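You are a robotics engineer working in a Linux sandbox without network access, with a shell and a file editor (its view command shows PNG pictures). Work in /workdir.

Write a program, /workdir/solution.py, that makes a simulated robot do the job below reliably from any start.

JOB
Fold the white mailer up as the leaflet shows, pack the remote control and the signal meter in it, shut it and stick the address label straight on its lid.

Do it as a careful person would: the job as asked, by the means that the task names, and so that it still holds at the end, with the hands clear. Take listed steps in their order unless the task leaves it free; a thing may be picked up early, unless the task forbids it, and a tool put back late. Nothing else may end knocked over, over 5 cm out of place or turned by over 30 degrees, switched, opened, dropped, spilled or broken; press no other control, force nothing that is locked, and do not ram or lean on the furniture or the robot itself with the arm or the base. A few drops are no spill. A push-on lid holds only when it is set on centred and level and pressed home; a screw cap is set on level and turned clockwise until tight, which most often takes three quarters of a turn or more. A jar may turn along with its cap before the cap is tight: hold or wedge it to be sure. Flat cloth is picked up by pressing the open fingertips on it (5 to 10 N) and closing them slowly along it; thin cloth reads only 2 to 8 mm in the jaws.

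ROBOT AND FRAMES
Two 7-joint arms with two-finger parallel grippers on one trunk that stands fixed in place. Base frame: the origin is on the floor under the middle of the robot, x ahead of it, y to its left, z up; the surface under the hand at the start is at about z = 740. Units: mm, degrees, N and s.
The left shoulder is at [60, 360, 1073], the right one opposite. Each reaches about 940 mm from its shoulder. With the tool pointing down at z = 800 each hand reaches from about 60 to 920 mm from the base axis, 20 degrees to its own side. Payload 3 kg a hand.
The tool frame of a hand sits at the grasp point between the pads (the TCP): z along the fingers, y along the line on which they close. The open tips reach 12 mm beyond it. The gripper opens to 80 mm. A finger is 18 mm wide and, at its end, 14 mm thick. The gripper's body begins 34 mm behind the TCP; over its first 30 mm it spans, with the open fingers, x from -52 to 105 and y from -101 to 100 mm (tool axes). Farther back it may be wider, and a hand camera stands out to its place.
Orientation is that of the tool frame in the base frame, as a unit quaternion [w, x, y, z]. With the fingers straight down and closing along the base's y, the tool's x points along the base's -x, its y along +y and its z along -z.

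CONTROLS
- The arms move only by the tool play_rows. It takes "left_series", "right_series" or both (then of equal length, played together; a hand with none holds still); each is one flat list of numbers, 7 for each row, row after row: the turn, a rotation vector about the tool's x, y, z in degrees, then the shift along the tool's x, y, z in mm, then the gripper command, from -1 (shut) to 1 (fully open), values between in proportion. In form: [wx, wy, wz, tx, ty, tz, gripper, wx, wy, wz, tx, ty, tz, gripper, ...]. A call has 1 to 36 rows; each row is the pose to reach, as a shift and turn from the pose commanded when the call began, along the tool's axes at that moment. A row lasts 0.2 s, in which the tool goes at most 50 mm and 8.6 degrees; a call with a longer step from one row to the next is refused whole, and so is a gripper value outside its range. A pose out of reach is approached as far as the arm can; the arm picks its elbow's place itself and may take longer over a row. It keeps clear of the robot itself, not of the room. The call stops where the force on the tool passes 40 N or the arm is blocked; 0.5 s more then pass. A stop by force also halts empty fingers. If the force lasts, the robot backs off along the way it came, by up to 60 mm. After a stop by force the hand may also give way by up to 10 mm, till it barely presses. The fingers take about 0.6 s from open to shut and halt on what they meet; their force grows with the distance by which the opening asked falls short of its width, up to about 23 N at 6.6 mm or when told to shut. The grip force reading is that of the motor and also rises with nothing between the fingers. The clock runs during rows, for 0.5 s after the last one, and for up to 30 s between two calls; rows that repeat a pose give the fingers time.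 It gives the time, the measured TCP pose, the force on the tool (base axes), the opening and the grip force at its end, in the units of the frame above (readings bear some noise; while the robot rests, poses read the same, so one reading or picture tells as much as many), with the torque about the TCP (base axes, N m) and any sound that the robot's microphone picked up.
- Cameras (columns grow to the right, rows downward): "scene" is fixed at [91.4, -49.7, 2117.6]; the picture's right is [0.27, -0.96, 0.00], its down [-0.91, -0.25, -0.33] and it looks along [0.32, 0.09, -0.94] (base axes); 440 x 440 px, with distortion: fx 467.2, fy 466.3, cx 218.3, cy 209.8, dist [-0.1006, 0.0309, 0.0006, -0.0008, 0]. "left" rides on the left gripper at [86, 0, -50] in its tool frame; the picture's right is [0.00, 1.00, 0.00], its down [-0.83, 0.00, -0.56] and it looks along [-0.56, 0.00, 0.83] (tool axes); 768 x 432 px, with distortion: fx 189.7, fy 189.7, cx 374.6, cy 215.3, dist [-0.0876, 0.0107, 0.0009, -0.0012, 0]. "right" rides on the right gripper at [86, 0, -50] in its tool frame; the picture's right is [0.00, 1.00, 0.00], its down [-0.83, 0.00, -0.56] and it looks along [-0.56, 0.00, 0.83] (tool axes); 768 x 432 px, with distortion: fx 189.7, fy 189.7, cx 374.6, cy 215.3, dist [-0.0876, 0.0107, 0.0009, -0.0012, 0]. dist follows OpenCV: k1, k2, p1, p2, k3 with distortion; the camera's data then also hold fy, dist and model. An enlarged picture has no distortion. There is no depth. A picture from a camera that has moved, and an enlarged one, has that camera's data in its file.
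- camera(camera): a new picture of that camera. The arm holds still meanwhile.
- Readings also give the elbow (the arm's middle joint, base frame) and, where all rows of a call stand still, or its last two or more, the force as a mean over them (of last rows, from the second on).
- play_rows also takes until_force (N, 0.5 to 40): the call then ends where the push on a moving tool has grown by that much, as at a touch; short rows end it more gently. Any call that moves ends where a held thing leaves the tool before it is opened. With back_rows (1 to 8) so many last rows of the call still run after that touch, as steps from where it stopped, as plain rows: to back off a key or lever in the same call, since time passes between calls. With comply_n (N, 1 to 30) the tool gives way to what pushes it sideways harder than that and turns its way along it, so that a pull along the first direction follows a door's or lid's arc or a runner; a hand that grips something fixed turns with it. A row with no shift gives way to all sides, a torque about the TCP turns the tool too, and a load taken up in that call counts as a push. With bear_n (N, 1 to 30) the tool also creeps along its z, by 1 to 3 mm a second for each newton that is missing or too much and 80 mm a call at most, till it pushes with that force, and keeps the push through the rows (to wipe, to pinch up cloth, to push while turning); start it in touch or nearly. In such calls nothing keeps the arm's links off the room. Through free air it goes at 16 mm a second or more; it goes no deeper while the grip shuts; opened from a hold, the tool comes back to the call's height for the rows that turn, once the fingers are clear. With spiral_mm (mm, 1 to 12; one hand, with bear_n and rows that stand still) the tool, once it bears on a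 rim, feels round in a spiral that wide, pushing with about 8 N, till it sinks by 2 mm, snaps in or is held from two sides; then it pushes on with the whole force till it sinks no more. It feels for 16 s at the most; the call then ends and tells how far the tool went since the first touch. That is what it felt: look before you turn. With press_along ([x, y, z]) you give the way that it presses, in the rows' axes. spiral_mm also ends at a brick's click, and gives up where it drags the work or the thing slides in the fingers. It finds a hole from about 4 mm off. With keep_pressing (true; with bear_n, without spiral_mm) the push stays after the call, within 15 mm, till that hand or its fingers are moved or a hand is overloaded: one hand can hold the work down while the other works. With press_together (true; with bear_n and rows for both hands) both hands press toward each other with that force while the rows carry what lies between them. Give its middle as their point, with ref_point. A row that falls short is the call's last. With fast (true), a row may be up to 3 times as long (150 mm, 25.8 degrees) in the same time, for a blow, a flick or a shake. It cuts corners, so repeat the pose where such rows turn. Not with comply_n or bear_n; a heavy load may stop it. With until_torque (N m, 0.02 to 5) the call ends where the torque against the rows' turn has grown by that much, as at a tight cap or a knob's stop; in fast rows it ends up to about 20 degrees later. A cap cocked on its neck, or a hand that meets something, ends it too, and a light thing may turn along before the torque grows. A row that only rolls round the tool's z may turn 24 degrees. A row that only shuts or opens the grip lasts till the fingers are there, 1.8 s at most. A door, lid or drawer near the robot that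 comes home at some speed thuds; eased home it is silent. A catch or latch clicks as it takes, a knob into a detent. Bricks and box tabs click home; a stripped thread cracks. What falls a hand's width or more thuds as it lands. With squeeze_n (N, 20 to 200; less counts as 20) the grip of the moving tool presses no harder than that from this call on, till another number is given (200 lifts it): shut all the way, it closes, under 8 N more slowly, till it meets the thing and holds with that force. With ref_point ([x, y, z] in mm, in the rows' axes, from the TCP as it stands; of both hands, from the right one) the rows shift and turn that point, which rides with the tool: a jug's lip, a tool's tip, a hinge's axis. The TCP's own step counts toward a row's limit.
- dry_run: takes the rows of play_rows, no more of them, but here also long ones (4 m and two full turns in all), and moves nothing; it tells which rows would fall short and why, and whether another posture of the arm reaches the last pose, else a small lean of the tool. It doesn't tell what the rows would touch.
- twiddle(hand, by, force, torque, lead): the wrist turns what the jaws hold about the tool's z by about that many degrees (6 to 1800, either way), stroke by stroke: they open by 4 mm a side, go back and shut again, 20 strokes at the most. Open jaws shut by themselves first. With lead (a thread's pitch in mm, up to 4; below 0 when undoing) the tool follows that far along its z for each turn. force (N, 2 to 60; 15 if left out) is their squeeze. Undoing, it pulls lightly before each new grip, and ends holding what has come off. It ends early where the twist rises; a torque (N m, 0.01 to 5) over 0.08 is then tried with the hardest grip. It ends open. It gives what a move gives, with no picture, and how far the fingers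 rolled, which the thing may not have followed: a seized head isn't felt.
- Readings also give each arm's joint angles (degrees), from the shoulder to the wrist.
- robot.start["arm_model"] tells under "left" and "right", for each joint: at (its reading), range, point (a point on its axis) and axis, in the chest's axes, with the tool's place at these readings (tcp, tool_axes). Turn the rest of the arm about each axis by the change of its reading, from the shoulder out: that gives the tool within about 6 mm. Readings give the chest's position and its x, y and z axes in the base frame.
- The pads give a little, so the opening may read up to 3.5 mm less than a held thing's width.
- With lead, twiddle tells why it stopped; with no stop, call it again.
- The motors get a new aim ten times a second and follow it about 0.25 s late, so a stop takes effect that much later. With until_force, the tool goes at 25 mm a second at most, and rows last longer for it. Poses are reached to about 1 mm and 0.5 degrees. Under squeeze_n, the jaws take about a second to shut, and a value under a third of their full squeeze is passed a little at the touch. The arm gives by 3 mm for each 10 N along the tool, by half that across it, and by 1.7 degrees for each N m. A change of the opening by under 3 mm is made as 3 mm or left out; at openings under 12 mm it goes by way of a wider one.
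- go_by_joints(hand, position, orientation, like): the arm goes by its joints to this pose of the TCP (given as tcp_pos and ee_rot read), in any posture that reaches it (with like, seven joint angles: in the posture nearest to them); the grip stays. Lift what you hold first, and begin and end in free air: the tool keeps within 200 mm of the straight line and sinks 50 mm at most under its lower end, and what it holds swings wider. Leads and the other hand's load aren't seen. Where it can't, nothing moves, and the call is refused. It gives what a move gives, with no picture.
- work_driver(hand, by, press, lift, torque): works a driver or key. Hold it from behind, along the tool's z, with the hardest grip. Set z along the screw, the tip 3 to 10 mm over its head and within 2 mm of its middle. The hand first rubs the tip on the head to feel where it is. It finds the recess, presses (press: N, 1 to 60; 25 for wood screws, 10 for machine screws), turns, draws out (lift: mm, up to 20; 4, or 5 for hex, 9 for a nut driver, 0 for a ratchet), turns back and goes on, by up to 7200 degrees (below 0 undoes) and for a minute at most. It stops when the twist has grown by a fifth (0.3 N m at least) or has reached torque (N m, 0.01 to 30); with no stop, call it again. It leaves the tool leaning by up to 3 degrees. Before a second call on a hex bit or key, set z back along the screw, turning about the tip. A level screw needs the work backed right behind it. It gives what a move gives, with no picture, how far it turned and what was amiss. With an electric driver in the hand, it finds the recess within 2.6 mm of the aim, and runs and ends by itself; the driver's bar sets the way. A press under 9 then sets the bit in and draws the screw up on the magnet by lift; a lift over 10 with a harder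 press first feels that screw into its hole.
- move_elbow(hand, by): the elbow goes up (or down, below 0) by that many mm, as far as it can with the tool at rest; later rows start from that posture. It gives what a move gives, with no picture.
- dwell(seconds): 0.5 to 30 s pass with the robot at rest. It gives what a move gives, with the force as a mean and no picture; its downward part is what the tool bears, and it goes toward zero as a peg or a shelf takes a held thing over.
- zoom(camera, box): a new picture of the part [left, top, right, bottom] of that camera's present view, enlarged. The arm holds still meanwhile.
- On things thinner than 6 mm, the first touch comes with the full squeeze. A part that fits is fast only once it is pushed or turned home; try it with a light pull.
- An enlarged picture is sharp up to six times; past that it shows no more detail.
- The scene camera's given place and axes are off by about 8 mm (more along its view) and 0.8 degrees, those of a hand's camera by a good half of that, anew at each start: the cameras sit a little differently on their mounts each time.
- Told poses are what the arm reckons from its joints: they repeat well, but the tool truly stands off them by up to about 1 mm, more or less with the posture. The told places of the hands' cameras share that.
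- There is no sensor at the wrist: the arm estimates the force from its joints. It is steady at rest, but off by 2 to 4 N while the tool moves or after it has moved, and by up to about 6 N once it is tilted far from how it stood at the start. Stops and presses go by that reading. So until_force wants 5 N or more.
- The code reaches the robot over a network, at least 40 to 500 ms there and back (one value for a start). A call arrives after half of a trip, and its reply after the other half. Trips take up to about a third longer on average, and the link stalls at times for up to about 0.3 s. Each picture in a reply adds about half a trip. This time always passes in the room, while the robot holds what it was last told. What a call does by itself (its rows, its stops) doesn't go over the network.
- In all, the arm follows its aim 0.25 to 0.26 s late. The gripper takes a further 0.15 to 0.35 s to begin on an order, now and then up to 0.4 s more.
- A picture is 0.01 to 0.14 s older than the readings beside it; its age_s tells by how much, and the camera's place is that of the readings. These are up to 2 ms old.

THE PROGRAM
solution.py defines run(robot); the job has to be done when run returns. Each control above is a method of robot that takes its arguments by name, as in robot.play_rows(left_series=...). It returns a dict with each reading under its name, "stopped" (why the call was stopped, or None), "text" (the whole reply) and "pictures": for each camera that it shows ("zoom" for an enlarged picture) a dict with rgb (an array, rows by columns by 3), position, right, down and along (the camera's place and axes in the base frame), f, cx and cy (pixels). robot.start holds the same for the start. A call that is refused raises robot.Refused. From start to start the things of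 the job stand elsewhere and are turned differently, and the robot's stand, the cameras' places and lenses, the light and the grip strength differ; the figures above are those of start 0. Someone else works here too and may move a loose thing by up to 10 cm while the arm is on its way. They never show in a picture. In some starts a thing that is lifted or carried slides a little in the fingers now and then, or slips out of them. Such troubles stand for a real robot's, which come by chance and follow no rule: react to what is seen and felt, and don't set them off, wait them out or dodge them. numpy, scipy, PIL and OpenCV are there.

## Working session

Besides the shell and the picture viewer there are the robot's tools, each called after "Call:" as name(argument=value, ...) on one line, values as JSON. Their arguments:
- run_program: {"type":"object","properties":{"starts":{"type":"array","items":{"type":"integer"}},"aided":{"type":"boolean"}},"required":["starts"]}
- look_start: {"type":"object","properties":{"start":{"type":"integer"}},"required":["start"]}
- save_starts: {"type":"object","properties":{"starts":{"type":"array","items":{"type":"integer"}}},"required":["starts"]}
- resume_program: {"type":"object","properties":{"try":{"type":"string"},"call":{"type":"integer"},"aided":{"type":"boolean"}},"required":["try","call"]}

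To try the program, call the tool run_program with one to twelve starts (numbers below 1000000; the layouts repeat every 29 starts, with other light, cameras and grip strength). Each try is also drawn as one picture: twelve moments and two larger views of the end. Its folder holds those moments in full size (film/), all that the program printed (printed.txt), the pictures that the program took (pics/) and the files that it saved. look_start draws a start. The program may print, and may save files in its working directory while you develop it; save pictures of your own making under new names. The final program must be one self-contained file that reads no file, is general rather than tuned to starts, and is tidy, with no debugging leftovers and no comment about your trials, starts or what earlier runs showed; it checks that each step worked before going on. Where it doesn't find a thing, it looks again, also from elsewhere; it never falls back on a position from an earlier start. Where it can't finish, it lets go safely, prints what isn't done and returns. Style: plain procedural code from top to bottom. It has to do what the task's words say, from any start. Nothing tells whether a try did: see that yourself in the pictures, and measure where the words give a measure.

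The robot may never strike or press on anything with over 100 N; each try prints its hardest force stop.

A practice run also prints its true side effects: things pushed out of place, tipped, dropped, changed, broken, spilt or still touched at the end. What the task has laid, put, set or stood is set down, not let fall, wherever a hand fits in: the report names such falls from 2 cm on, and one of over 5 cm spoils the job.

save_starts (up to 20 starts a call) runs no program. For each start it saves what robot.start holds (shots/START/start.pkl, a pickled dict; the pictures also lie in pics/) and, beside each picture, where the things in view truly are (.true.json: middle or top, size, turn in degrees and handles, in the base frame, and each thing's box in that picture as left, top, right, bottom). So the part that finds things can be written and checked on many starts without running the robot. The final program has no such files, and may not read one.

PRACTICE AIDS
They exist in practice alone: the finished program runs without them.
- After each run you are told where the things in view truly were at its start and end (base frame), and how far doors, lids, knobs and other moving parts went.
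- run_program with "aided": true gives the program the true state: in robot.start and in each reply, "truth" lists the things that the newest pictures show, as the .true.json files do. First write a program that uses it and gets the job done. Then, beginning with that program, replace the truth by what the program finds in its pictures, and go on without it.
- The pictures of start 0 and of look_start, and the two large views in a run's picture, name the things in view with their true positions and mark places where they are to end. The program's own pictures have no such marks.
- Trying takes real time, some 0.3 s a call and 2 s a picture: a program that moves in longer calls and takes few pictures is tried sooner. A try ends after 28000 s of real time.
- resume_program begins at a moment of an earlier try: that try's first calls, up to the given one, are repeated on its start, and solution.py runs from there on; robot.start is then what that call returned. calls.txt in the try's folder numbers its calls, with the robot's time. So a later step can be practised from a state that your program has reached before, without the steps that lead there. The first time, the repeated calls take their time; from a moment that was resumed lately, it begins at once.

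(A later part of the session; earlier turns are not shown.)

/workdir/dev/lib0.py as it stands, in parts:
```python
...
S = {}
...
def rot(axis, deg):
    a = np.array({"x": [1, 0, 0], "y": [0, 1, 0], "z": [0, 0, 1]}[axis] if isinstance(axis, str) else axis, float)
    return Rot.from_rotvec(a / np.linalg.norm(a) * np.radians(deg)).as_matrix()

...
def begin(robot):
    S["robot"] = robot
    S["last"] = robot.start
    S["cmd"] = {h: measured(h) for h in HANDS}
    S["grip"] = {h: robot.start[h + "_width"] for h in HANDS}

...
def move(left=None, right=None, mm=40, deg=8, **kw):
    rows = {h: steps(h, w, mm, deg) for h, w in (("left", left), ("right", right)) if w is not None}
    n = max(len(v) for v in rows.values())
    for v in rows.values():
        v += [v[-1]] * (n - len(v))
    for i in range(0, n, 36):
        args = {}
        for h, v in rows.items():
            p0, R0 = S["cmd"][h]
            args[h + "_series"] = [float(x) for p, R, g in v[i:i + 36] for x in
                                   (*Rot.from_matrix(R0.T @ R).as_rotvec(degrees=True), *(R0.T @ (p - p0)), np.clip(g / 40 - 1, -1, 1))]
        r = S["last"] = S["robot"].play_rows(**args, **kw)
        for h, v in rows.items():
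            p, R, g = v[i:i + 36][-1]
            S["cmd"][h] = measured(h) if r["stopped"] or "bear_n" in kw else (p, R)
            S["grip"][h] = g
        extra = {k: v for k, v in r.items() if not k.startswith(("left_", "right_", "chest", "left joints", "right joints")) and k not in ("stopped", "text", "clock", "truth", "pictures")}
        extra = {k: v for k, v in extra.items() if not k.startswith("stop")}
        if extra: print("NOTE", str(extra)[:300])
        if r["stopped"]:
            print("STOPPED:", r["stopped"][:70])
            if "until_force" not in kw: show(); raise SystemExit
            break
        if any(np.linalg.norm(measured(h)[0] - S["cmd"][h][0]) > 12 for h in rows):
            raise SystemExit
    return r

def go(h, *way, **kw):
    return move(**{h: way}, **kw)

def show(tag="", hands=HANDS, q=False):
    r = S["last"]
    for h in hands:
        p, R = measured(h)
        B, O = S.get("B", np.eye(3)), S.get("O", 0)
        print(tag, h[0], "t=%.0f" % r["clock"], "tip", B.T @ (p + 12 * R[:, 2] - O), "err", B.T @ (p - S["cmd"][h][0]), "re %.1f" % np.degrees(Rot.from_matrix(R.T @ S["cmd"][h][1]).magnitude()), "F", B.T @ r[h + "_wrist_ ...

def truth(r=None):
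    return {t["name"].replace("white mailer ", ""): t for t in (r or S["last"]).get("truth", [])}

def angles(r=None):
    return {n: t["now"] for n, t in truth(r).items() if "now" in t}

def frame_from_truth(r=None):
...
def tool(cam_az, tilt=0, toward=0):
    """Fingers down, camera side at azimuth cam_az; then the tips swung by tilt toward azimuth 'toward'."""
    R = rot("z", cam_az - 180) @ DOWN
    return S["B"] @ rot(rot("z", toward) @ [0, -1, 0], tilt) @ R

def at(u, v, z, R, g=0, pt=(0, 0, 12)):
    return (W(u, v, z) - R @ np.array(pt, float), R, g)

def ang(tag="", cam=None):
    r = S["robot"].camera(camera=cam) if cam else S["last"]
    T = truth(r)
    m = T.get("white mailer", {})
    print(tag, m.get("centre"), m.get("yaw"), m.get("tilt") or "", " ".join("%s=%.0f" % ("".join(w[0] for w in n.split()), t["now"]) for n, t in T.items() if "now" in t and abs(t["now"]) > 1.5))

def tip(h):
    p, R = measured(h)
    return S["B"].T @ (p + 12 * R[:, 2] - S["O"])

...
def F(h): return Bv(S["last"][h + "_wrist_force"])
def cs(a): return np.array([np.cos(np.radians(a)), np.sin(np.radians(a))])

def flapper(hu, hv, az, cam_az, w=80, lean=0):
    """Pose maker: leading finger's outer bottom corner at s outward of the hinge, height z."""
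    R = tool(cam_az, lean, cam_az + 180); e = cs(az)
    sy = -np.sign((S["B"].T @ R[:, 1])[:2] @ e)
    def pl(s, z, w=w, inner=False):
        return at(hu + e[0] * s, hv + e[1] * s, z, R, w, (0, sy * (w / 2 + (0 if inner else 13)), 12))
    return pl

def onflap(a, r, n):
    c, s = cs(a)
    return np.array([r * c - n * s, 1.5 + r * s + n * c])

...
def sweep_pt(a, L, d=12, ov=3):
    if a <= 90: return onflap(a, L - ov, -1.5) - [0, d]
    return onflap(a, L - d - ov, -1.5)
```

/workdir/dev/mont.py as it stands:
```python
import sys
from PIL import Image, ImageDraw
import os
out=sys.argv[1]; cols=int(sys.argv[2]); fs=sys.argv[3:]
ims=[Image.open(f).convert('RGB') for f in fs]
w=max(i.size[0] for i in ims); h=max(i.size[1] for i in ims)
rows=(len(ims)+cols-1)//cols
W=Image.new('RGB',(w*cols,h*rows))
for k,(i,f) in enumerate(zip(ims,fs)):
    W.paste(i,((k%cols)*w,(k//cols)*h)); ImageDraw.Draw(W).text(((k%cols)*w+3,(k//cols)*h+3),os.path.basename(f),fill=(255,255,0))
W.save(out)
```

```bash
cd /workdir; tail -4 runs/024_start2/calls.txt | cut -c1-200; cat > dev/e9.py <<'E'
def run(robot):
    begin(robot)
    frame_from_truth()
    L = 59
    p0 = flapper(-60, -51.5, -90, 0); pl = flapper(20, -51.5, -90, 0)
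    go("right", p0(30, 80), pl(30, 80), pl(-45, 80), pl(-45, 45))
    A = lambda: angles()["front wall"]
    for s, wait in ((8, 0), (8, 6), (16, 0), (16, 6), (28, 0), (28, 6)):
        go("right", pl(s, 45, 80, True), mm=5)
        if wait: robot.dwell(seconds=wait)
        a0 = A(); f = F("right"); go("right", pl(-10, 45, 80, True), mm=10); print("back", wait, a0, f, A())
    go("right", pl(-10, 80, 80, True), pl(70, 80), pl(70, 30))
    for top, wait in ((90, 6), (110, 6), (140, 6), (140, 25)):
        go("right", *[pl(*sweep_pt(a, L)) for a in range(45, top + 1, 5)], mm=6); robot.dwell(seconds=wait); a0 = A(); f = F("right")
        go("right", *[pl(*sweep_pt(a, L)) for a in range(top, 44, -10)], pl(70, 30), mm=10); print(top, wait, a0, f, A())
    robot.dwell(seconds=30); ang("end")
E
cat dev/lib0.py dev/e9.py > solution.py
```

```text
22 62.2 s play_rows
23 72.8 s dwell
24 75.5 s play_rows
25 76.8 s play_rows
```

Call:
resume_program(try="024_start2", call=24, aided=true)

```text
start 2: the program ran to its end; ended at 227 s after 30 calls; force stops 0; side effects: mailer left inner is still touched; picture: runs/025_start2/film.png
truly, at the start (base frame, mm): white mailer middle [526.0, 139.0, 741.0], turned -89.0 degrees; remote control middle [548.0, 489.0, 748.0], turned 56.0 degrees; white mailer inside top [530.0, 139.0, 743.0], turned -89.0 degrees; signal meter middle [679.0, 460.0, 748.0], turned 163.0 degrees; address label middle [754.0, -183.0, 815.0], turned -80.0 degrees; white mailer left inner wall middle [522.0, 329.0, 741.0], turned to -0.0 degrees (shut 90.0, open 0.0); white mailer left front ear middle [444.0, 252.0, 741.0], turned to -0.0 degrees (shut 90.0, open 0.0); white mailer left wall top middle [522.0, 297.0, 741.0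], turned to -0.0 degrees (shut 90.0, open 0.0); white mailer left outer wall middle [523.0, 264.0, 741.0], turned to -0.0 degrees (shut 90.0, open 0.0); white mailer right front ear middle [450.0, 22.0, 741.0], turned to -0.0 degrees (shut 90.0, open 0.0); white mailer right wall top middle [530.0, -19.0, 741.0], turned to -0.0 degrees (shut 90.0, open 0.0); white mailer right inner wall middle [531.0, -51.0, 741.0], turned to -0.0 degrees (shut 90.0, open 0.0); white mailer right outer wall middle [530.0, 14.0, 741.0], turned to -0.0 degrees (shut 90.0, open 0.0); white mailer left back ear middle [603.0, 256.0, 741.0], turned to 0.0 degrees (shut 90.0, open 0.0); white mailer front wall middle [446.0, 137.0, 741.0], turned to 0.0 degrees (shut 90.0, open 0.0); white mailer right back ear middle [609.0, 26.0, 741.0], turned to 0.0 degrees (shut 90.0, open 0.0)
truly, at the end (base frame, mm): white mailer middle [535.0, 138.0, 742.0], turned -87.0 degrees; remote control middle [548.0, 489.0, 748.0], turned 56.0 degrees; white mailer inside top [539.0, 138.0, 743.0], turned -87.0 degrees; signal meter middle [679.0, 460.0, 748.0], turned 163.0 degrees; address label middle [754.0, -183.0, 815.0], turned -80.0 degrees; white mailer left wall top middle [527.0, 296.0, 741.0], turned to -0.4 degrees (shut 90.0, open 0.0); white mailer left inner wall middle [525.0, 328.0, 741.0], turned to 0.5 degrees (shut 90.0, open 0.0); white mailer left outer wall middle [528.0, 263.0, 742.0], turned to -0.0 degrees (shut 90.0, open 0.0); white mailer left front ear middle [474.0, 250.0, 769.0], turned to -1.0 degrees (shut 90.0, open 0.0); white mailer left back ear middle [608.0, 257.0, 742.0], turned to 1.1 degrees (shut 90.0, open 0.0); white mailer front wall middle [480.0, 135.0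, 771.0], turned to 83.8 degrees (shut 90.0, open 0.0); white mailer right front ear middle [486.0, 20.0, 769.0], turned to -1.0 degrees (shut 90.0, open 0.0); white mailer left lid wing middle [690.0, 252.0, 742.0], turned to 1.2 degrees (shut 90.0, open 0.0); white mailer back wall middle [616.0, 142.0, 742.0], turned to -0.0 degrees (shut 90.0, open 0.0); white mailer right outer wall middle [542.0, 12.0, 742.0], turned to -0.0 degrees (shut 90.0, open 0.0); white mailer right wall top middle [543.0, -20.0, 742.0], turned to 0.0 degrees (shut 90.0, open 0.0)
truly, parts that move: white mailer left inner wall turns from 90 (shut) to 0 (open) degrees: -0 at the start, -0 to 0.5 on the way, 0.5 at the end; white mailer left front ear turns from 90 (shut) to 0 (open) degrees: -0 at the start, -8.7 to -0 on the way, -1 at the end; white mailer left wall top turns from 90 (shut) to 0 (open) degrees: -0 at the start, -0.5 to -0 on the way, -0.4 at the end; white mailer left outer wall turns from 90 (shut) to 0 (open) degrees: -0 at the start, -0.2 to 3.2 on the way, -0 at the end; white mailer right front ear turns from 90 (shut) to 0 (open) degrees: -0 at the start, -8.7 to -0 on the way, -1 at the end; white mailer right wall top turns from 90 (shut) to 0 (open) degrees: -0 at the start, -0 to -0 on the way, 0 at the end; white mailer right inner wall turns from 90 (shut) to 0 (open) degrees: -0 at the start, -0 to -0 on the way, -0 at the end; white mailer right outer wall turns from 90 (shut) to 0 (open) degrees: -0 at the start, -0 to -0 on the way, -0 at the end
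frame [535. 138. 742.] -86.98721249581666
back 0 78.4 [-1.3  0.3 -1. ] 78.2
back 6 78.1 [-0.8 -1.3 -2.3] 78.1
back 0 69.4 [-1.   0.4 -1.1] 69.4
back 6 69.2 [-2.4  0.3  0. ] 69.2
back 0 56.9 [-2.2  1.7  0.4] 67.3
back 6 56.8 [-1.1  1.7 -1.6] 67.3
90 6 92.8 [ 0.2 -1.9 -1.3] 83.8
110 6 112.2 [-1.3 -2.8  0.4] 83.8
140 6 137.6 [-1.3 -6.7  4.2] 83.8
140 25 137.5 [-0.6 -9.2  3.6] 83.8
end [535.0, 138.0, 742.0] -87.0  fw=84
```

```bash
cd /workdir; cat > dev/e10.py <<'E'
def pose():
    T = truth(); m = T["white mailer"]; c = np.array(m["centre"]); 
    return S["B"].T @ (c - S["O"]), m["yaw"]
def run(robot):
    begin(robot)
    frame_from_truth()
    R = tool(90)
    move(left=[at(-200, -135, 200, tool(180), 80)], right=[at(100, 45, 200, tool(0), 80), at(0, 20, 150, R, 80)])
    robot.camera(camera="right")
    go("right", at(0, 20, 8, R, 80)); print("free", F("right"))
    for z in (0.5, -3):
        go("right", at(0, 20, z, R, 80), mm=3); print(z, "F", F("right"), pose())
        go("right", at(-40, 20, z, R, 80), mm=8); print(" drag -40", F("right"), tip("right"), pose())
        go("right", at(-40, 20, z, tool(120), 80), deg=6); print(" turn 30", F("right"), S["last"]["right_wrist_torque"], pose())
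        go("right", at(0, 20, z, R, 80), deg=6, mm=8); print(" back", F("right"), pose())
    go("right", at(0, 20, -6, R, 80), mm=3)
    frame_from_truth()
    pl = flapper(0, -51.5, -90, 180)
    go("left", pl(90, 100), pl(75, 12)); go("left", pl(66, 0.8), mm=4)
    for s in (59, 56, 53, 50, 47, 44):
        go("left", pl(s, 0.8), mm=3); a = F("left"), pose()[0][1], tip("left")[1] + 53 + 51.5
        robot.dwell(seconds=3); print(s, a[0], "%.1f %.1f" % a[1:], "then %.1f" % pose()[0][1], F("right"))
E
cat dev/lib0.py dev/e10.py > solution.py
```

```text
(no output)
```

Call:
run_program(starts=[2], aided=true)

```text
start 2: the program ran to its end; ended at 23 s after 13 calls; force stops 0; side effects: mailer is still touched; picture: runs/026_start2/film.png
truly, at the start (base frame, mm): white mailer middle [526.0, 139.0, 741.0], turned -89.0 degrees; remote control middle [548.0, 489.0, 748.0], turned 56.0 degrees; white mailer inside top [530.0, 139.0, 743.0], turned -89.0 degrees; signal meter middle [679.0, 460.0, 748.0], turned 163.0 degrees; address label middle [754.0, -183.0, 815.0], turned -80.0 degrees; white mailer left inner wall middle [522.0, 329.0, 741.0], turned to -0.0 degrees (shut 90.0, open 0.0); white mailer left front ear middle [444.0, 252.0, 741.0], turned to -0.0 degrees (shut 90.0, open 0.0); white mailer left wall top middle [522.0, 297.0, 741.0], turned to -0.0 degrees (shut 90.0, open 0.0); white mailer left outer wall middle [523.0, 264.0, 741.0], turned to -0.0 degrees (shut 90.0, open 0.0); white mailer right front ear middle [450.0, 22.0, 741.0], turned to -0.0 degrees (shut 90.0, open 0.0); white mailer right wall top middle [530.0, -19.0, 741.0], turned to -0.0 degrees (shut 90.0, open 0.0); white mailer right inner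 wall middle [531.0, -51.0, 741.0], turned to -0.0 degrees (shut 90.0, open 0.0); white mailer right outer wall middle [530.0, 14.0, 741.0], turned to -0.0 degrees (shut 90.0, open 0.0); white mailer left back ear middle [603.0, 256.0, 741.0], turned to 0.0 degrees (shut 90.0, open 0.0); white mailer front wall middle [446.0, 137.0, 741.0], turned to 0.0 degrees (shut 90.0, open 0.0); white mailer right back ear middle [609.0, 26.0, 741.0], turned to 0.0 degrees (shut 90.0, open 0.0)
truly, at the end (base frame, mm): white mailer middle [515.0, 137.0, 741.0], turned -88.0 degrees; remote control middle [548.0, 489.0, 748.0], turned 56.0 degrees; white mailer inside top [519.0, 137.0, 743.0], turned -88.0 degrees; signal meter middle [679.0, 460.0, 748.0], turned 163.0 degrees; address label middle [754.0, -183.0, 815.0], turned -80.0 degrees; white mailer back wall middle [596.0, 140.0, 742.0], turned to 0.0 degrees (shut 90.0, open 0.0); white mailer front wall middle [435.0, 134.0, 742.0], turned to 0.0 degrees (shut 90.0, open 0.0); white mailer left back ear middle [590.0, 255.0, 742.0], turned to 0.1 degrees (shut 90.0, open 0.0); white mailer left outer wall middle [510.0, 262.0, 742.0], turned to 0.0 degrees (shut 90.0, open 0.0); white mailer right back ear middle [599.0, 25.0, 742.0], turned to 0.1 degrees (shut 90.0, open 0.0); white mailer lid middle [676.0, 143.0, 742.0], turned to -0.0 degrees (shut 90.0, open 0.0); white mailer right outer wall middle [520.0, 11.0, 742.0], turned to 0.0 degrees (shut 90.0, open 0.0); white mailer left front ear middle [431.0, 248.0, 742.0], turned to 0.0 degrees (shut 90.0, open 0.0); white mailer left wall top middle [509.0, 295.0, 742.0], turned to -0.0 degrees (shut 90.0, open 0.0); white mailer right front ear middle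 [440.0, 19.0, 742.0], turned to 0.1 degrees (shut 90.0, open 0.0); white mailer right wall top middle [522.0, -21.0, 742.0], turned to 0.0 degrees (shut 90.0, open 0.0)
truly, parts that move: white mailer left inner wall turns from 90 (shut) to 0 (open) degrees: -0 at the start, -0 to -0 on the way, 0 at the end; white mailer left front ear turns from 90 (shut) to 0 (open) degrees: -0 at the start, -0 to -0 on the way, 0 at the end; white mailer left wall top turns from 90 (shut) to 0 (open) degrees: -0 at the start, -0 to -0 on the way, -0 at the end; white mailer left outer wall turns from 90 (shut) to 0 (open) degrees: -0 at the start, -0 to -0 on the way, 0 at the end; white mailer right front ear turns from 90 (shut) to 0 (open) degrees: -0 at the start, -0 to 0.1 on the way, 0.1 at the end; white mailer right wall top turns from 90 (shut) to 0 (open) degrees: -0 at the start, -0 to -0 on the way, 0 at the end; white mailer right inner wall turns from 90 (shut) to 0 (open) degrees: -0 at the start, -0 to -0 on the way, -0 at the end; white mailer right outer wall turns from 90 (shut) to 0 (open) degrees: -0 at the start, -0 to -0 on the way, 0 at the end
frame [526. 139. 741.] -88.49256424122504
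free [-2.5 -1.9 -0.8]
0.5 F [-1.2 -1.9  5.6] (array([0., 0., 1.]), -89.0)
 drag -40 [0.1 1.4 0.8] [-39.8  20.2   3.1] (array([-19. ,   1.5,   1. ]), -89.0)
 turn 30 [-2.7 -0.2  6.2] [-0.26, -0.03, -0.3] (array([-16.9,   2.4,   1. ]), -84.0)
 back [-1.7  0.8  5.1] (array([ 2.9, -4.1,  1. ]), -88.0)
-3 F [ 1.7 -2.9 12.3] (array([ 2.9, -4.1,  1. ]), -88.0)
 drag -40 [ 3.4  0.3 11.6] [-39.8  21.    3. ] (array([-22.1,  -2.4,   1. ]), -89.0)
 turn 30 [-0.9  0.5 10.8] [-0.39, 0.1, -0.27] (array([-19. ,  -1.5,   1. ]), -82.0)
 back [-5.4  1.2 10.6] (array([  1.7, -11. ,   1. ]), -88.0)
frame [515. 137. 741.] -88.0
NOTE {'left hand out of reach, approached as far as the arm can': 'row 5 (row 5: the arm would meet the other arm; short by 25.0 mm and 0.0 degrees)'}
```

```bash
cd /workdir; cat > dev/e10.py <<'E'
def pose():
    T = truth(); m = T["white mailer"]; c = np.array(m["centre"]); 
    return (S["B"].T @ (c - S["O"]))[:2], m["yaw"]
def run(robot):
    begin(robot)
    frame_from_truth()
    move(left=[at(-300, -35, 250, tool(180), 80)], right=[at(0, 20, 150, tool(0), 80)])
    robot.camera(camera="right")
    for lean in (15, 26, -26, -40):
        R = tool(0, lean, 180); pt = (9 * np.sign(lean), 0, 12)
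        go("right", at(0, 20, 30, R, 80, pt), at(0, 20, 8, R, 80, pt)); f0 = F("right")
        go("right", at(0, 20, -3, R, 80, pt), mm=3); p0 = pose(); print(lean, "N", F("right") - f0)
        go("right", at(0, 60, -3, R, 80, pt), mm=8); p1 = pose(); print("  v+40", p1[0] - p0[0], F("right") - f0)
        go("right", at(0, 20, -3, R, 80, pt), mm=8); p2 = pose(); print("  v-40", p2[0] - p1[0], F("right") - f0)
        go("right", at(0, 20, -3, tool(30, lean, 210), 80, pt), deg=6); print("  turn30", pose()[1] - p2[1])
        go("right", at(0, 20, -3, R, 80, pt), deg=6)
        go("right", at(0, 20, 30, R, 80, pt))
E
cat dev/lib0.py dev/e10.py > solution.py
```

```text
(no output)
```

Call:
run_program(starts=[2], aided=true)

```text
start 2: the program ran to its end; ended at 38 s after 24 calls; force stops 0; side effects: none; picture: runs/027_start2/film.png
truly, at the start (base frame, mm): white mailer middle [526.0, 139.0, 741.0], turned -89.0 degrees; remote control middle [548.0, 489.0, 748.0], turned 56.0 degrees; white mailer inside top [530.0, 139.0, 743.0], turned -89.0 degrees; signal meter middle [679.0, 460.0, 748.0], turned 163.0 degrees; address label middle [754.0, -183.0, 815.0], turned -80.0 degrees; white mailer left inner wall middle [522.0, 329.0, 741.0], turned to -0.0 degrees (shut 90.0, open 0.0); white mailer left front ear middle [444.0, 252.0, 741.0], turned to -0.0 degrees (shut 90.0, open 0.0); white mailer left wall top middle [522.0, 297.0, 741.0], turned to -0.0 degrees (shut 90.0, open 0.0); white mailer left outer wall middle [523.0, 264.0, 741.0], turned to -0.0 degrees (shut 90.0, open 0.0); white mailer right front ear middle [450.0, 22.0, 741.0], turned to -0.0 degrees (shut 90.0, open 0.0); white mailer right wall top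 middle [530.0, -19.0, 741.0], turned to -0.0 degrees (shut 90.0, open 0.0); white mailer right inner wall middle [531.0, -51.0, 741.0], turned to -0.0 degrees (shut 90.0, open 0.0); white mailer right outer wall middle [530.0, 14.0, 741.0], turned to -0.0 degrees (shut 90.0, open 0.0); white mailer left back ear middle [603.0, 256.0, 741.0], turned to 0.0 degrees (shut 90.0, open 0.0); white mailer front wall middle [446.0, 137.0, 741.0], turned to 0.0 degrees (shut 90.0, open 0.0); white mailer right back ear middle [609.0, 26.0, 741.0], turned to 0.0 degrees (shut 90.0, open 0.0)
truly, at the end (base frame, mm): white mailer middle [530.0, 128.0, 742.0], turned -88.0 degrees; remote control middle [548.0, 489.0, 748.0], turned 56.0 degrees; white mailer inside top [534.0, 128.0, 743.0], turned -88.0 degrees; signal meter middle [679.0, 460.0, 748.0], turned 163.0 degrees; address label middle [754.0, -183.0, 815.0], turned -80.0 degrees; white mailer back wall middle [611.0, 131.0, 741.0], turned to -0.0 degrees (shut 90.0, open 0.0); white mailer front wall middle [449.0, 126.0, 742.0], turned to 0.0 degrees (shut 90.0, open 0.0); white mailer left outer wall middle [526.0, 254.0, 742.0], turned to 0.0 degrees (shut 90.0, open 0.0); white mailer left back ear middle [606.0, 245.0, 742.0], turned to 0.0 degrees (shut 90.0, open 0.0); white mailer right outer wall middle [533.0, 3.0, 742.0], turned to 0.0 degrees (shut 90.0, open 0.0); white mailer right back ear middle [612.0, 16.0, 742.0], turned to 0.0 degrees (shut 90.0, open 0.0); white mailer left front ear middle [447.0, 241.0, 742.0], turned to 0.0 degrees (shut 90.0, open 0.0); white mailer lid middle [690.0, 133.0, 742.0], turned to 0.0 degrees (shut 90.0, open 0.0); white mailer left wall top middle [526.0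, 287.0, 742.0], turned to -0.0 degrees (shut 90.0, open 0.0); white mailer right front ear middle [453.0, 11.0, 742.0], turned to 0.0 degrees (shut 90.0, open 0.0); white mailer right wall top middle [534.0, -30.0, 742.0], turned to 0.0 degrees (shut 90.0, open 0.0)
truly, parts that move: white mailer left inner wall turns from 90 (shut) to 0 (open) degrees: -0 at the start, -0 to -0 on the way, -0 at the end; white mailer left front ear turns from 90 (shut) to 0 (open) degrees: -0 at the start, -0 to -0 on the way, 0 at the end; white mailer left wall top turns from 90 (shut) to 0 (open) degrees: -0 at the start, -0 to -0 on the way, -0 at the end; white mailer left outer wall turns from 90 (shut) to 0 (open) degrees: -0 at the start, -0 to -0 on the way, 0 at the end; white mailer right front ear turns from 90 (shut) to 0 (open) degrees: -0 at the start, -0 to -0 on the way, 0 at the end; white mailer right wall top turns from 90 (shut) to 0 (open) degrees: -0 at the start, -0 to -0 on the way, 0 at the end; white mailer right inner wall turns from 90 (shut) to 0 (open) degrees: -0 at the start, -0 to -0 on the way, -0 at the end; white mailer right outer wall turns from 90 (shut) to 0 (open) degrees: -0 at the start, -0 to -0 on the way, 0 at the end
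frame [526. 139. 741.] -88.49256424122504
15 N [ 2.7 -0.8  9.8]
  v+40 [-1.2 31. ] [-0.6 -1.7  9.6]
  v-40 [  0.3 -28. ] [1.1 6.6 7.5]
  turn30 3.0
26 N [ 1.  -0.3 11. ]
  v+40 [-2.2 29.1] [-1.2 -6.1 12.4]
  v-40 [  1.3 -27. ] [-0.6  2.9  9.4]
  turn30 3.0
-26 N [ 2.  -2.2 11.2]
  v+40 [-1.3 28. ] [-0.9 -6.8 10.4]
  v-40 [  1.2 -29. ] [-0.8  1.7  9.7]
  turn30 2.0
NOTE {'right hand out of reach, approached as far as the arm can': 'row 3 (row 3: the arm is stretched; short by 20.0 mm and 2.0 degrees)'}
```

```bash
cd /workdir; ls runs/027_start2/film | head -20; python3 - <<'E'
import json,glob
for s in (1,8,22,28):
    for f in glob.glob(f'/workdir/shots/{s}/pics/*.true.json'):
        for t in json.load(open(f))['things']:
            if t['name'] in('leaflet','label feeder','address label') : print(s,{k:v for k,v in t.items() if k!='box'})
E
python3 dev/mont.py /tmp/m.png 3 shots/1/pics/000_scene.png shots/10/pics/000_scene.png shots/24/pics/000_scene.png shots/13/pics/000_scene.png shots/18/pics/000_scene.png shots/11/pics/000_scene.png
```

```text
00_0s.png
01_6s.png
02_6s.png
03_11s.png
04_17s.png
05_17s.png
06_22s.png
07_22s.png
08_27s.png
09_34s.png
10_34s.png
11_38s.png
1 {'name': 'address label', 'centre': [560.0, -399.0, 815.0], 'size': [60.0, 84.0, 0.0], 'yaw': -82.0, 'tilt': 0, 'foot_top_z': [814.0, 816.0]}
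1 {'name': 'label feeder', 'centre': [601.0, -393.0, 777.0], 'size': [120.0, 118.0, 75.0], 'yaw': -82.0, 'tilt': 0, 'foot_top_z': [740.0, 815.0]}
1 {'name': 'leaflet', 'centre': [790.0, -65.0, 873.0], 'size': [420.0, 193.0, 265.0], 'yaw': -85.0, 'tilt': 0, 'foot_top_z': [740.0, 1005.0]}
1 {'name': 'address label', 'centre': [560.0, -399.0, 815.0], 'size': [60.0, 84.0, 0.0], 'yaw': -82.0, 'tilt': 0, 'foot_top_z': [814.0, 816.0]}
1 {'name': 'label feeder', 'centre': [601.0, -393.0, 777.0], 'size': [120.0, 118.0, 75.0], 'yaw': -82.0, 'tilt': 0, 'foot_top_z': [740.0, 815.0]}
1 {'name': 'leaflet', 'centre': [790.0, -65.0, 873.0], 'size': [420.0, 193.0, 265.0], 'yaw': -85.0, 'tilt': 0, 'foot_top_z': [740.0, 1005.0]}
1 {'name': 'address label', 'centre': [560.0, -399.0, 815.0], 'size': [60.0, 84.0, 0.0], 'yaw': -82.0, 'tilt': 0, 'foot_top_z': [814.0, 816.0]}
1 {'name': 'label feeder', 'centre': [601.0, -393.0, 777.0], 'size': [120.0, 118.0, 75.0], 'yaw': -82.0, 'tilt': 0, 'foot_top_z': [740.0, 815.0]}
1 {'name': 'leaflet', 'centre': [790.0, -65.0, 873.0], 'size': [420.0, 193.0, 265.0], 'yaw': -85.0, 'tilt': 0, 'foot_top_z': [740.0, 1005.0]}
8 {'name': 'address label', 'centre': [622.0, -359.0, 815.0], 'size': [60.0, 84.0, 0.0], 'yaw': -86.0, 'tilt': 0, 'foot_top_z': [814.0, 816.0]}
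8 {'name': 'label feeder', 'centre': [663.0, -356.0, 777.0], 'size': [120.0, 118.0, 75.0], 'yaw': -86.0, 'tilt': 0, 'foot_top_z': [740.0, 815.0]}
8 {'name': 'leaflet', 'centre': [824.0, -17.0, 873.0], 'size': [420.0, 193.0, 265.0], 'yaw': -90.0, 'tilt': 0, 'foot_top_z': [740.0, 1005.0]}
8 {'name': 'address label', 'centre': [622.0, -359.0, 815.0], 'size': [60.0, 84.0, 0.0], 'yaw': -86.0, 'tilt': 0, 'foot_top_z': [814.0, 816.0]}
8 {'name': 'label feeder', 'centre': [663.0, -356.0, 777.0], 'size': [120.0, 118.0, 75.0], 'yaw': -86.0, 'tilt': 0, 'foot_top_z': [740.0, 815.0]}
8 {'name': 'leaflet', 'centre': [824.0, -17.0, 873.0], 'size': [420.0, 193.0, 265.0], 'yaw': -90.0, 'tilt': 0, 'foot_top_z': [740.0, 1005.0]}
8 {'name': 'address label', 'centre': [622.0, -359.0, 815.0], 'size': [60.0, 84.0, 0.0], 'yaw': -86.0, 'tilt': 0, 'foot_top_z': [814.0, 816.0]}
8 {'name': 'label feeder', 'centre': [663.0, -356.0, 777.0], 'size': [120.0, 118.0, 75.0], 'yaw': -86.0, 'tilt': 0, 'foot_top_z': [740.0, 815.0]}
8 {'name': 'leaflet', 'centre': [824.0, -17.0, 873.0], 'size': [420.0, 193.0, 265.0], 'yaw': -90.0, 'tilt': 0, 'foot_top_z': [740.0, 1005.0]}
22 {'name': 'address label', 'centre': [482.0, -362.0, 815.0], 'size': [60.0, 84.0, 0.0], 'yaw': -114.0, 'tilt': 0, 'foot_top_z': [814.0, 816.0]}
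22 {'name': 'label feeder', 'centre': [519.0, -379.0, 777.0], 'size': [120.0, 118.0, 75.0], 'yaw': -114.0, 'tilt': 0, 'foot_top_z': [740.0, 815.0]}
22 {'name': 'leaflet', 'centre': [816.0, -57.0, 873.0], 'size': [420.0, 193.0, 265.0], 'yaw': -95.0, 'tilt': 0, 'foot_top_z': [740.0, 1005.0]}
22 {'name': 'address label', 'centre': [482.0, -362.0, 815.0], 'size': [60.0, 84.0, 0.0], 'yaw': -114.0, 'tilt': 0, 'foot_top_z': [814.0, 816.0]}
22 {'name': 'label feeder', 'centre': [519.0, -379.0, 777.0], 'size': [120.0, 118.0, 75.0], 'yaw': -114.0, 'tilt': 0, 'foot_top_z': [740.0, 815.0]}
22 {'name': 'leaflet', 'centre': [816.0, -57.0, 873.0], 'size': [420.0, 193.0, 265.0], 'yaw': -95.0, 'tilt': 0, 'foot_top_z': [740.0, 1005.0]}
22 {'name': 'address label', 'centre': [482.0, -362.0, 815.0], 'size': [60.0, 84.0, 0.0], 'yaw': -114.0, 'tilt': 0, 'foot_top_z': [814.0, 816.0]}
22 {'name': 'label feeder', 'centre': [519.0, -379.0, 777.0], 'size': [120.0, 118.0, 75.0], 'yaw': -114.0, 'tilt': 0, 'foot_top_z': [740.0, 815.0]}
22 {'name': 'leaflet', 'centre': [816.0, -57.0, 873.0], 'size': [420.0, 193.0, 265.0], 'yaw': -95.0, 'tilt': 0, 'foot_top_z': [740.0, 1005.0]}
28 {'name': 'address label', 'centre': [716.0, -306.0, 815.0], 'size': [60.0, 84.0, 0.0], 'yaw': -106.0, 'tilt': 0, 'foot_top_z': [814.0, 816.0]}
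28 {'name': 'label feeder', 'centre': [756.0, -317.0, 777.0], 'size': [120.0, 118.0, 75.0], 'yaw': -106.0, 'tilt': 0, 'foot_top_z': [740.0, 815.0]}
28 {'name': 'leaflet', 'centre': [892.0, 1.0, 873.0], 'size': [420.0, 193.0, 265.0], 'yaw': -96.0, 'tilt': 0, 'foot_top_z': [740.0, 1005.0]}
28 {'name': 'address label', 'centre': [716.0, -306.0, 815.0], 'size': [60.0, 84.0, 0.0], 'yaw': -106.0, 'tilt': 0, 'foot_top_z': [814.0, 816.0]}
28 {'name': 'label feeder', 'centre': [756.0, -317.0, 777.0], 'size': [120.0, 118.0, 75.0], 'yaw': -106.0, 'tilt': 0, 'foot_top_z': [740.0, 815.0]}
28 {'name': 'leaflet', 'centre': [892.0, 1.0, 873.0], 'size': [420.0, 193.0, 265.0], 'yaw': -96.0, 'tilt': 0, 'foot_top_z': [740.0, 1005.0]}
28 {'name': 'address label', 'centre': [716.0, -306.0, 815.0], 'size': [60.0, 84.0, 0.0], 'yaw': -106.0, 'tilt': 0, 'foot_top_z': [814.0, 816.0]}
28 {'name': 'label feeder', 'centre': [756.0, -317.0, 777.0], 'size': [120.0, 118.0, 75.0], 'yaw': -106.0, 'tilt': 0, 'foot_top_z': [740.0, 815.0]}
28 {'name': 'leaflet', 'centre': [892.0, 1.0, 873.0], 'size': [420.0, 193.0, 265.0], 'yaw': -96.0, 'tilt': 0, 'foot_top_z': [740.0, 1005.0]}
```

View /tmp/m.png

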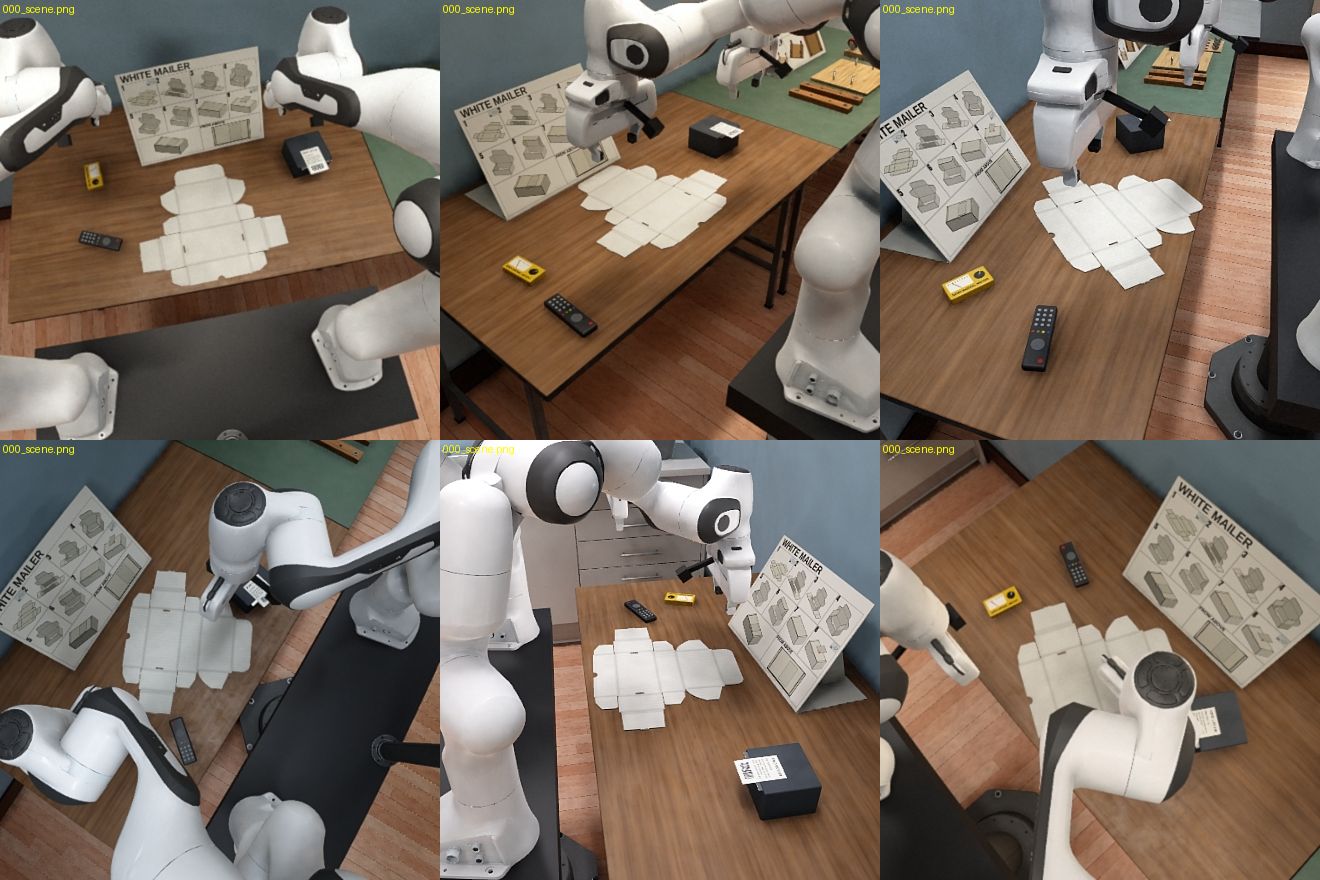

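```bash
cd /workdir; cat > dev/f1.py <<'E'

def refit(tag=""):
    """Frame from the true floor place and the far panels."""
    T = truth(); m = T["white mailer"]; c = np.array(m["centre"], float)
    pts = [(np.array(T[n]["centre"][:2]), np.array(q)) for n, q in (("left inner wall", (-190, 0)), ("right inner wall", (190, 0)), ("left wall top", (-158.3, 0)), ("right wall top", (158.3, 0)), ("left outer wall", (-125.3, 0)), ("right outer wall", (125.3, 0)))
           if n in T and T[n]["centre"][2] < 744]
    yaw = m["yaw"]
    if pts:
        pts.append((c[:2], np.zeros(2)))
        A = np.array([p for p, q in pts]); Q = np.array([q for p, q in pts], float)
        d = ((A - A.mean(0)) * (Q - Q.mean(0))[:, :1]).sum(0); yaw = np.degrees(np.arctan2(d[1], d[0]))
        c[:2] = A.mean(0) - cs(yaw) * Q[:, 0].mean()
    S["O"] = np.array([c[0], c[1], 740.]); S["B"] = rot("z", yaw); S["yaw"] = yaw
    ang(tag)

def setframe(x, y, yaw):
    S["O"] = np.array([x, y, 740.]); S["B"] = rot("z", yaw); S["yaw"] = yaw

def overview():
    move(left=[at(-190, 40, 230, tool(180), 0)], right=[at(190, 40, 230, tool(0), 0)])
    S["robot"].camera(camera="right"); S["last"] = S["robot"].dwell(seconds=0.5); refit("seen")

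def shift(x, y, yaw):
    def both(d, z): return dict(left=[at(-149.2 - d, 66.8 + d, z, tool(180), 0)], right=[at(149.2 + d, -66.8 - d, z, tool(0), 0)])
    move(**both(8, 60)); move(**both(8, 6)); move(**both(8, 0.8), mm=4); move(**both(0, 0.8), mm=4)
    a = np.array([*S["O"][:2], S["yaw"]]); b = np.array([x, y, yaw]); L, R = [], []
    for t in np.linspace(0, 1, 9)[1:]:
        setframe(*(a + (b - a) * t)); w = both(0, 0.8); L += w["left"]; R += w["right"]
    move(left=L, right=R, mm=15, deg=4)
    move(**both(5, 0.8), mm=4); move(**both(5, 40)); refit("shifted")

def pair_fold(flaps, hold=6):
    """flaps: {hand: (pose maker, length, end angle, radius)}"""
    def both(f, **kw): return move(**{h: f(*v) for h, v in flaps.items()}, **kw)
    both(lambda pl, L, top, r: [pl(L + 9, 70, 0), pl(L + 9, 8, 0)])
    both(lambda pl, L, top, r: [pl(L + 8, 0.7, 0), pl(L + 2, 0.7, 0), pl(L - 1, 0.7, 0), pl(L - 3.5, 0.7, 0)], mm=7); print("F", F("left"), F("right"))
    both(lambda pl, L, top, r: [pl(*onflap(a, L - 3.5, -0.8), 0) for a in range(0, 46, 5)], mm=9); print("F", F("left"), F("right")); ang("lifted")
    both(lambda pl, L, top, r: [pl(*onflap(45, L + 6, -0.8), 0), pl(L + 8, 0.6 * L, 0), pl(L + 8, 3, 0)], mm=12); ang("rest")
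    def path(pl, L, top, r):
        out = []
        for k in np.linspace(0, 1, 29):
            a = 15 + 75 * min(1, k / 0.6) + (top - 90) * max(0, (k - 0.6) / 0.4)
            if a <= 90: p = onflap(a, L - 2, -1.5) - [0, min(L - 2 - r, 10 + (L - 12 - r) * max(0, a - 45) / 45)]
            else: p = onflap(a, r, -1.5)
            out.append(pl(*p, float(np.clip((a - 40) * 1.2, 0, 80))))
        return out
    both(path, mm=12); S["last"] = S["robot"].dwell(seconds=hold); print("F", F("left"), F("right")); ang("held")
    both(lambda *v: path(*v)[::-1][:12:2] + [v[0](20, v[3], 80), v[0](20, 90, 80)], mm=20); refit("rest")

def pinch_pose(hv, hz, a, r, cam, u, w):
    """Hand astride a panel that leaves the line (hv, hz) at the angle a from +v."""
    c, s = cs(a)
    return at(u, hv + r * c, hz + r * s, tool(cam, 90 - a, -90), w)

def zfold():
    def far(th, be, ga, w=0, r=18):
        p = np.array([51.5, 1.5]) + 59 * cs(th) + 99.6 * cs(th + be)
        return pinch_pose(*p, th + be + ga, r, 0, 22, w)
    def near(a, w=0, r=22, dz=0): return pinch_pose(-51.5, 1.5 + dz, 180 - a, r, 180, -22, w)
    move(left=[near(80, 40, 90), near(80, 40)], right=[far(0, 0, 72, 40, 90), far(0, 0, 72, 40)])
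    move(left=[near(80)] * 4, right=[far(0, 0, 72)] * 4); show("pinched"); ang()
    move(left=[near(72, dz=-1.5)], right=[far(a, 0, 72 - 0.6 * a) for a in range(0, 61, 5)], mm=15); print(F("left"), F("right")); ang("up")
    for way in ([(50, -5, 40), (40, -12, 45), (32, -22, 55), (40, -40, 65)], [(60, -60, 65), (90, -75, 55)], [(115, -85, 48), (140, -90, 38)]):
        go("right", *[far(*w) for w in way], mm=10); print(F("left"), F("right")); ang(way[-1])
    S["last"] = S["robot"].dwell(seconds=6); ang("held")
    move(left=[near(72, dz=-1.5), near(84)], right=[far(115, -70, 45), far(84, -50, 60)], mm=12); print(F("left"), F("right")); ang("back")
    move(left=[near(84, 30)] * 3 + [near(84, 30, 90)], right=[far(84, -50, 60, 30)] * 3 + [far(84, -50, 60, 30, 80)]); refit("free")

def run(robot):
    begin(robot); refit(); overview()
    shift(335, -20, -90)
    move(left=[at(-180, 170, 90, tool(-90), 0)], right=[at(180, 170, 90, tool(-90), 0)])
    pair_fold({"left": (flapper(-84.5, 170, 180, -90), 48.5, 152, 27), "right": (flapper(84.5, 170, 0, -90), 48.5, 152, 27)})
    move(left=[at(-180, 100, 130, tool(180), 0), at(-20, -130, 100, tool(180), 0)], right=[at(180, 170, 130, tool(0), 0), at(20, 270, 100, tool(0), 0)])
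    pair_fold({"left": (flapper(-22, -51.5, -90, 180), 59, 152, 44), "right": (flapper(-22, 210.1, 90, 0), 52.4, 115, 38)})
    zfold()
E
sed -i 's/^        r = S\["last"\] = S\["robot"\].play_rows(\*\*args, \*\*kw)/&/' dev/lib0.py
cat dev/lib0.py dev/f1.py > solution.py
```

```text
(no output)
```

Call:
run_program(starts=[1], aided=true)

```text
start 1: the program ran to its end; ended at 70 s after 27 calls; force stops 1, the hardest at 40 N; side effects: none; picture: runs/028_start1/film.png
truly, at the start (base frame, mm): white mailer middle [376.0, -50.0, 741.0], turned -88.0 degrees; remote control middle [443.0, 286.0, 748.0], turned -112.0 degrees; white mailer inside top [380.0, -50.0, 743.0], turned -88.0 degrees; signal meter middle [667.0, 296.0, 748.0], turned -174.0 degrees; address label middle [560.0, -399.0, 815.0], turned -82.0 degrees; label feeder middle [601.0, -393.0, 777.0], turned -82.0 degrees; white mailer right lid wing middle [540.0, -151.0, 741.0], turned to 0.0 degrees (shut 90.0, open 0.0); white mailer right back ear middle [459.0, -162.0, 741.0], turned to 0.0 degrees (shut 90.0, open 0.0); leaflet middle [790.0, -65.0, 873.0], turned -85.0 degrees; white mailer right inner wall middle [381.0, -240.0, 741.0], turned to -0.0 degrees (shut 90.0, open 0.0); white mailer right wall top middle [380.0, -208.0, 741.0], turned to -0.0 degrees (shut 90.0, open 0.0); white mailer left lid wing middle [534.0, 61.0, 741.0], turned to 0.0 degrees (shut 90.0, open 0.0); white mailer right outer wall middle [380.0, -175.0, 741.0], turned to -0.0 degrees (shut 90.0, open 0.0); white mailer tuck flap middle [612.0, -43.0, 741.0], turned to -0.0 degrees (shut 90.0, open 0.0); white mailer lid middle [537.0, -45.0, 741.0], turned to -0.0 degrees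 (shut 90.0, open 0.0); white mailer left back ear middle [453.0, 67.0, 741.0], turned to 0.0 degrees (shut 90.0, open 0.0)
truly, at the end (base frame, mm): white mailer middle [402.0, -24.0, 742.0], turned -89.0 degrees; remote control middle [443.0, 286.0, 748.0], turned -112.0 degrees; white mailer inside top [406.0, -24.0, 743.0], turned -89.0 degrees; signal meter middle [667.0, 296.0, 748.0], turned -174.0 degrees; address label middle [560.0, -399.0, 815.0], turned -82.0 degrees; white mailer tuck flap middle [617.0, -19.0, 767.0], turned to 80.9 degrees (shut 90.0, open 0.0); white mailer front wall middle [322.0, -26.0, 745.0], turned to 7.3 degrees (shut 90.0, open 0.0); white mailer right lid wing middle [565.0, -105.0, 763.0], turned to 88.6 degrees (shut 90.0, open 0.0); white mailer lid middle [563.0, -20.0, 741.0], turned to 0.0 degrees (shut 90.0, open 0.0); white mailer left front ear middle [320.0, 89.0, 745.0], turned to -0.0 degrees (shut 90.0, open 0.0); leaflet middle [792.0, -65.0, 873.0], turned -85.0 degrees; white mailer left lid wing middle [561.0, 65.0, 763.0], turned to 89.9 degrees (shut 90.0, open 0.0); white mailer right front ear middle [326.0, -141.0, 745.0], turned to 0.2 degrees (shut 90.0, open 0.0); white mailer left outer wall middle [399.0, 102.0, 742.0], turned to 0.0 degrees (shut 90.0, open 0.0); white mailer back wall middle [484.0, -22.0, 742.0], turned to -0.0 degrees (shut 90.0, open 0.0); white mailer left wall top middle [399.0, 135.0, 742.0], turned to 0.0 degrees (shut 90.0, open 0.0)
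truly, parts that move: white mailer right lid wing turns from 90 (shut) to 0 (open) degrees: 0 at the start, 0 to 151.1 on the way, 88.6 at the end; white mailer right back ear turns from 90 (shut) to 0 (open) degrees: 0 at the start, 0 to 0.3 on the way, 0.3 at the end; white mailer right inner wall turns from 90 (shut) to 0 (open) degrees: -0 at the start, -0 to -0 on the way, 0 at the end; white mailer right wall top turns from 90 (shut) to 0 (open) degrees: -0 at the start, -0 to -0 on the way, 0 at the end; white mailer left lid wing turns from 90 (shut) to 0 (open) degrees: 0 at the start, 0 to 152.7 on the way, 89.9 at the end; white mailer right outer wall turns from 90 (shut) to 0 (open) degrees: -0 at the start, -0 to 0.4 on the way, 0.4 at the end; white mailer tuck flap turns from 90 (shut) to 0 (open) degrees: -0 at the start, -0 to 138.9 on the way, 80.9 at the end; white mailer lid turns from 90 (shut) to 0 (open) degrees: -0 at the start, -0 to 0.2 on the way, 0 at the end
 [376.0, -50.0, 741.0] -88.0  
seen [376.0, -50.0, 741.0] -88.0  
shifted [337.0, -20.0, 742.0] -90.0  
F [-10.2  -0.1   5.6] [10.3 -0.9 -0.3]
F [-9.4 -1.1  7.1] [ 8.8 -2.1  4.1]
lifted [337.0, -22.0, 742.0] -90.0  llw=42 rlw=44
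rest [336.0, -22.0, 742.0] -90.0  rlw=17 llw=16
F [-0.5  0.1  2.9] [ 1.3 -1.6  1.6]
held [335.0, -22.0, 742.0] -89.0  llw=153 rlw=151
rest [335.0, -22.0, 742.0] -89.0  llw=90 rlw=89
F [ 1.3 -8.8  2.9] [ 0.4  8.2 -1.3]
F [  0.4 -14.3   3.8] [-0.5 10.9  5.8]
lifted [340.0, -22.0, 747.0] -89.0 6 tf=48 fw=24 llw=90 rlw=89 bw=6
rest [341.0, -21.0, 742.0] -89.0  tf=20 fw=7 llw=90 rlw=89
F [ 0.9 -0.3  2.1] [0.  0.1 2.7]
held [373.0, -24.0, 742.0] -89.0  tf=139 fw=7 llw=90 rlw=89
rest [402.0, -24.0, 742.0] -89.0  tf=81 llw=90 rlw=89 fw=7
STOPPED: stopped in row 5 (right hand): the force on the tool passed its limit 
 l t=70 tip [-23.3 -93.9  90.2] err [0. 0. 0.] re 0.0 F [-0.2  0.7  0.9] w 40.0 
 r t=70 tip [ 22.1 236.6  82.2] err [0. 0. 0.] re 0.0 F [-0.6  0.2 -1.2] w 40.0
```

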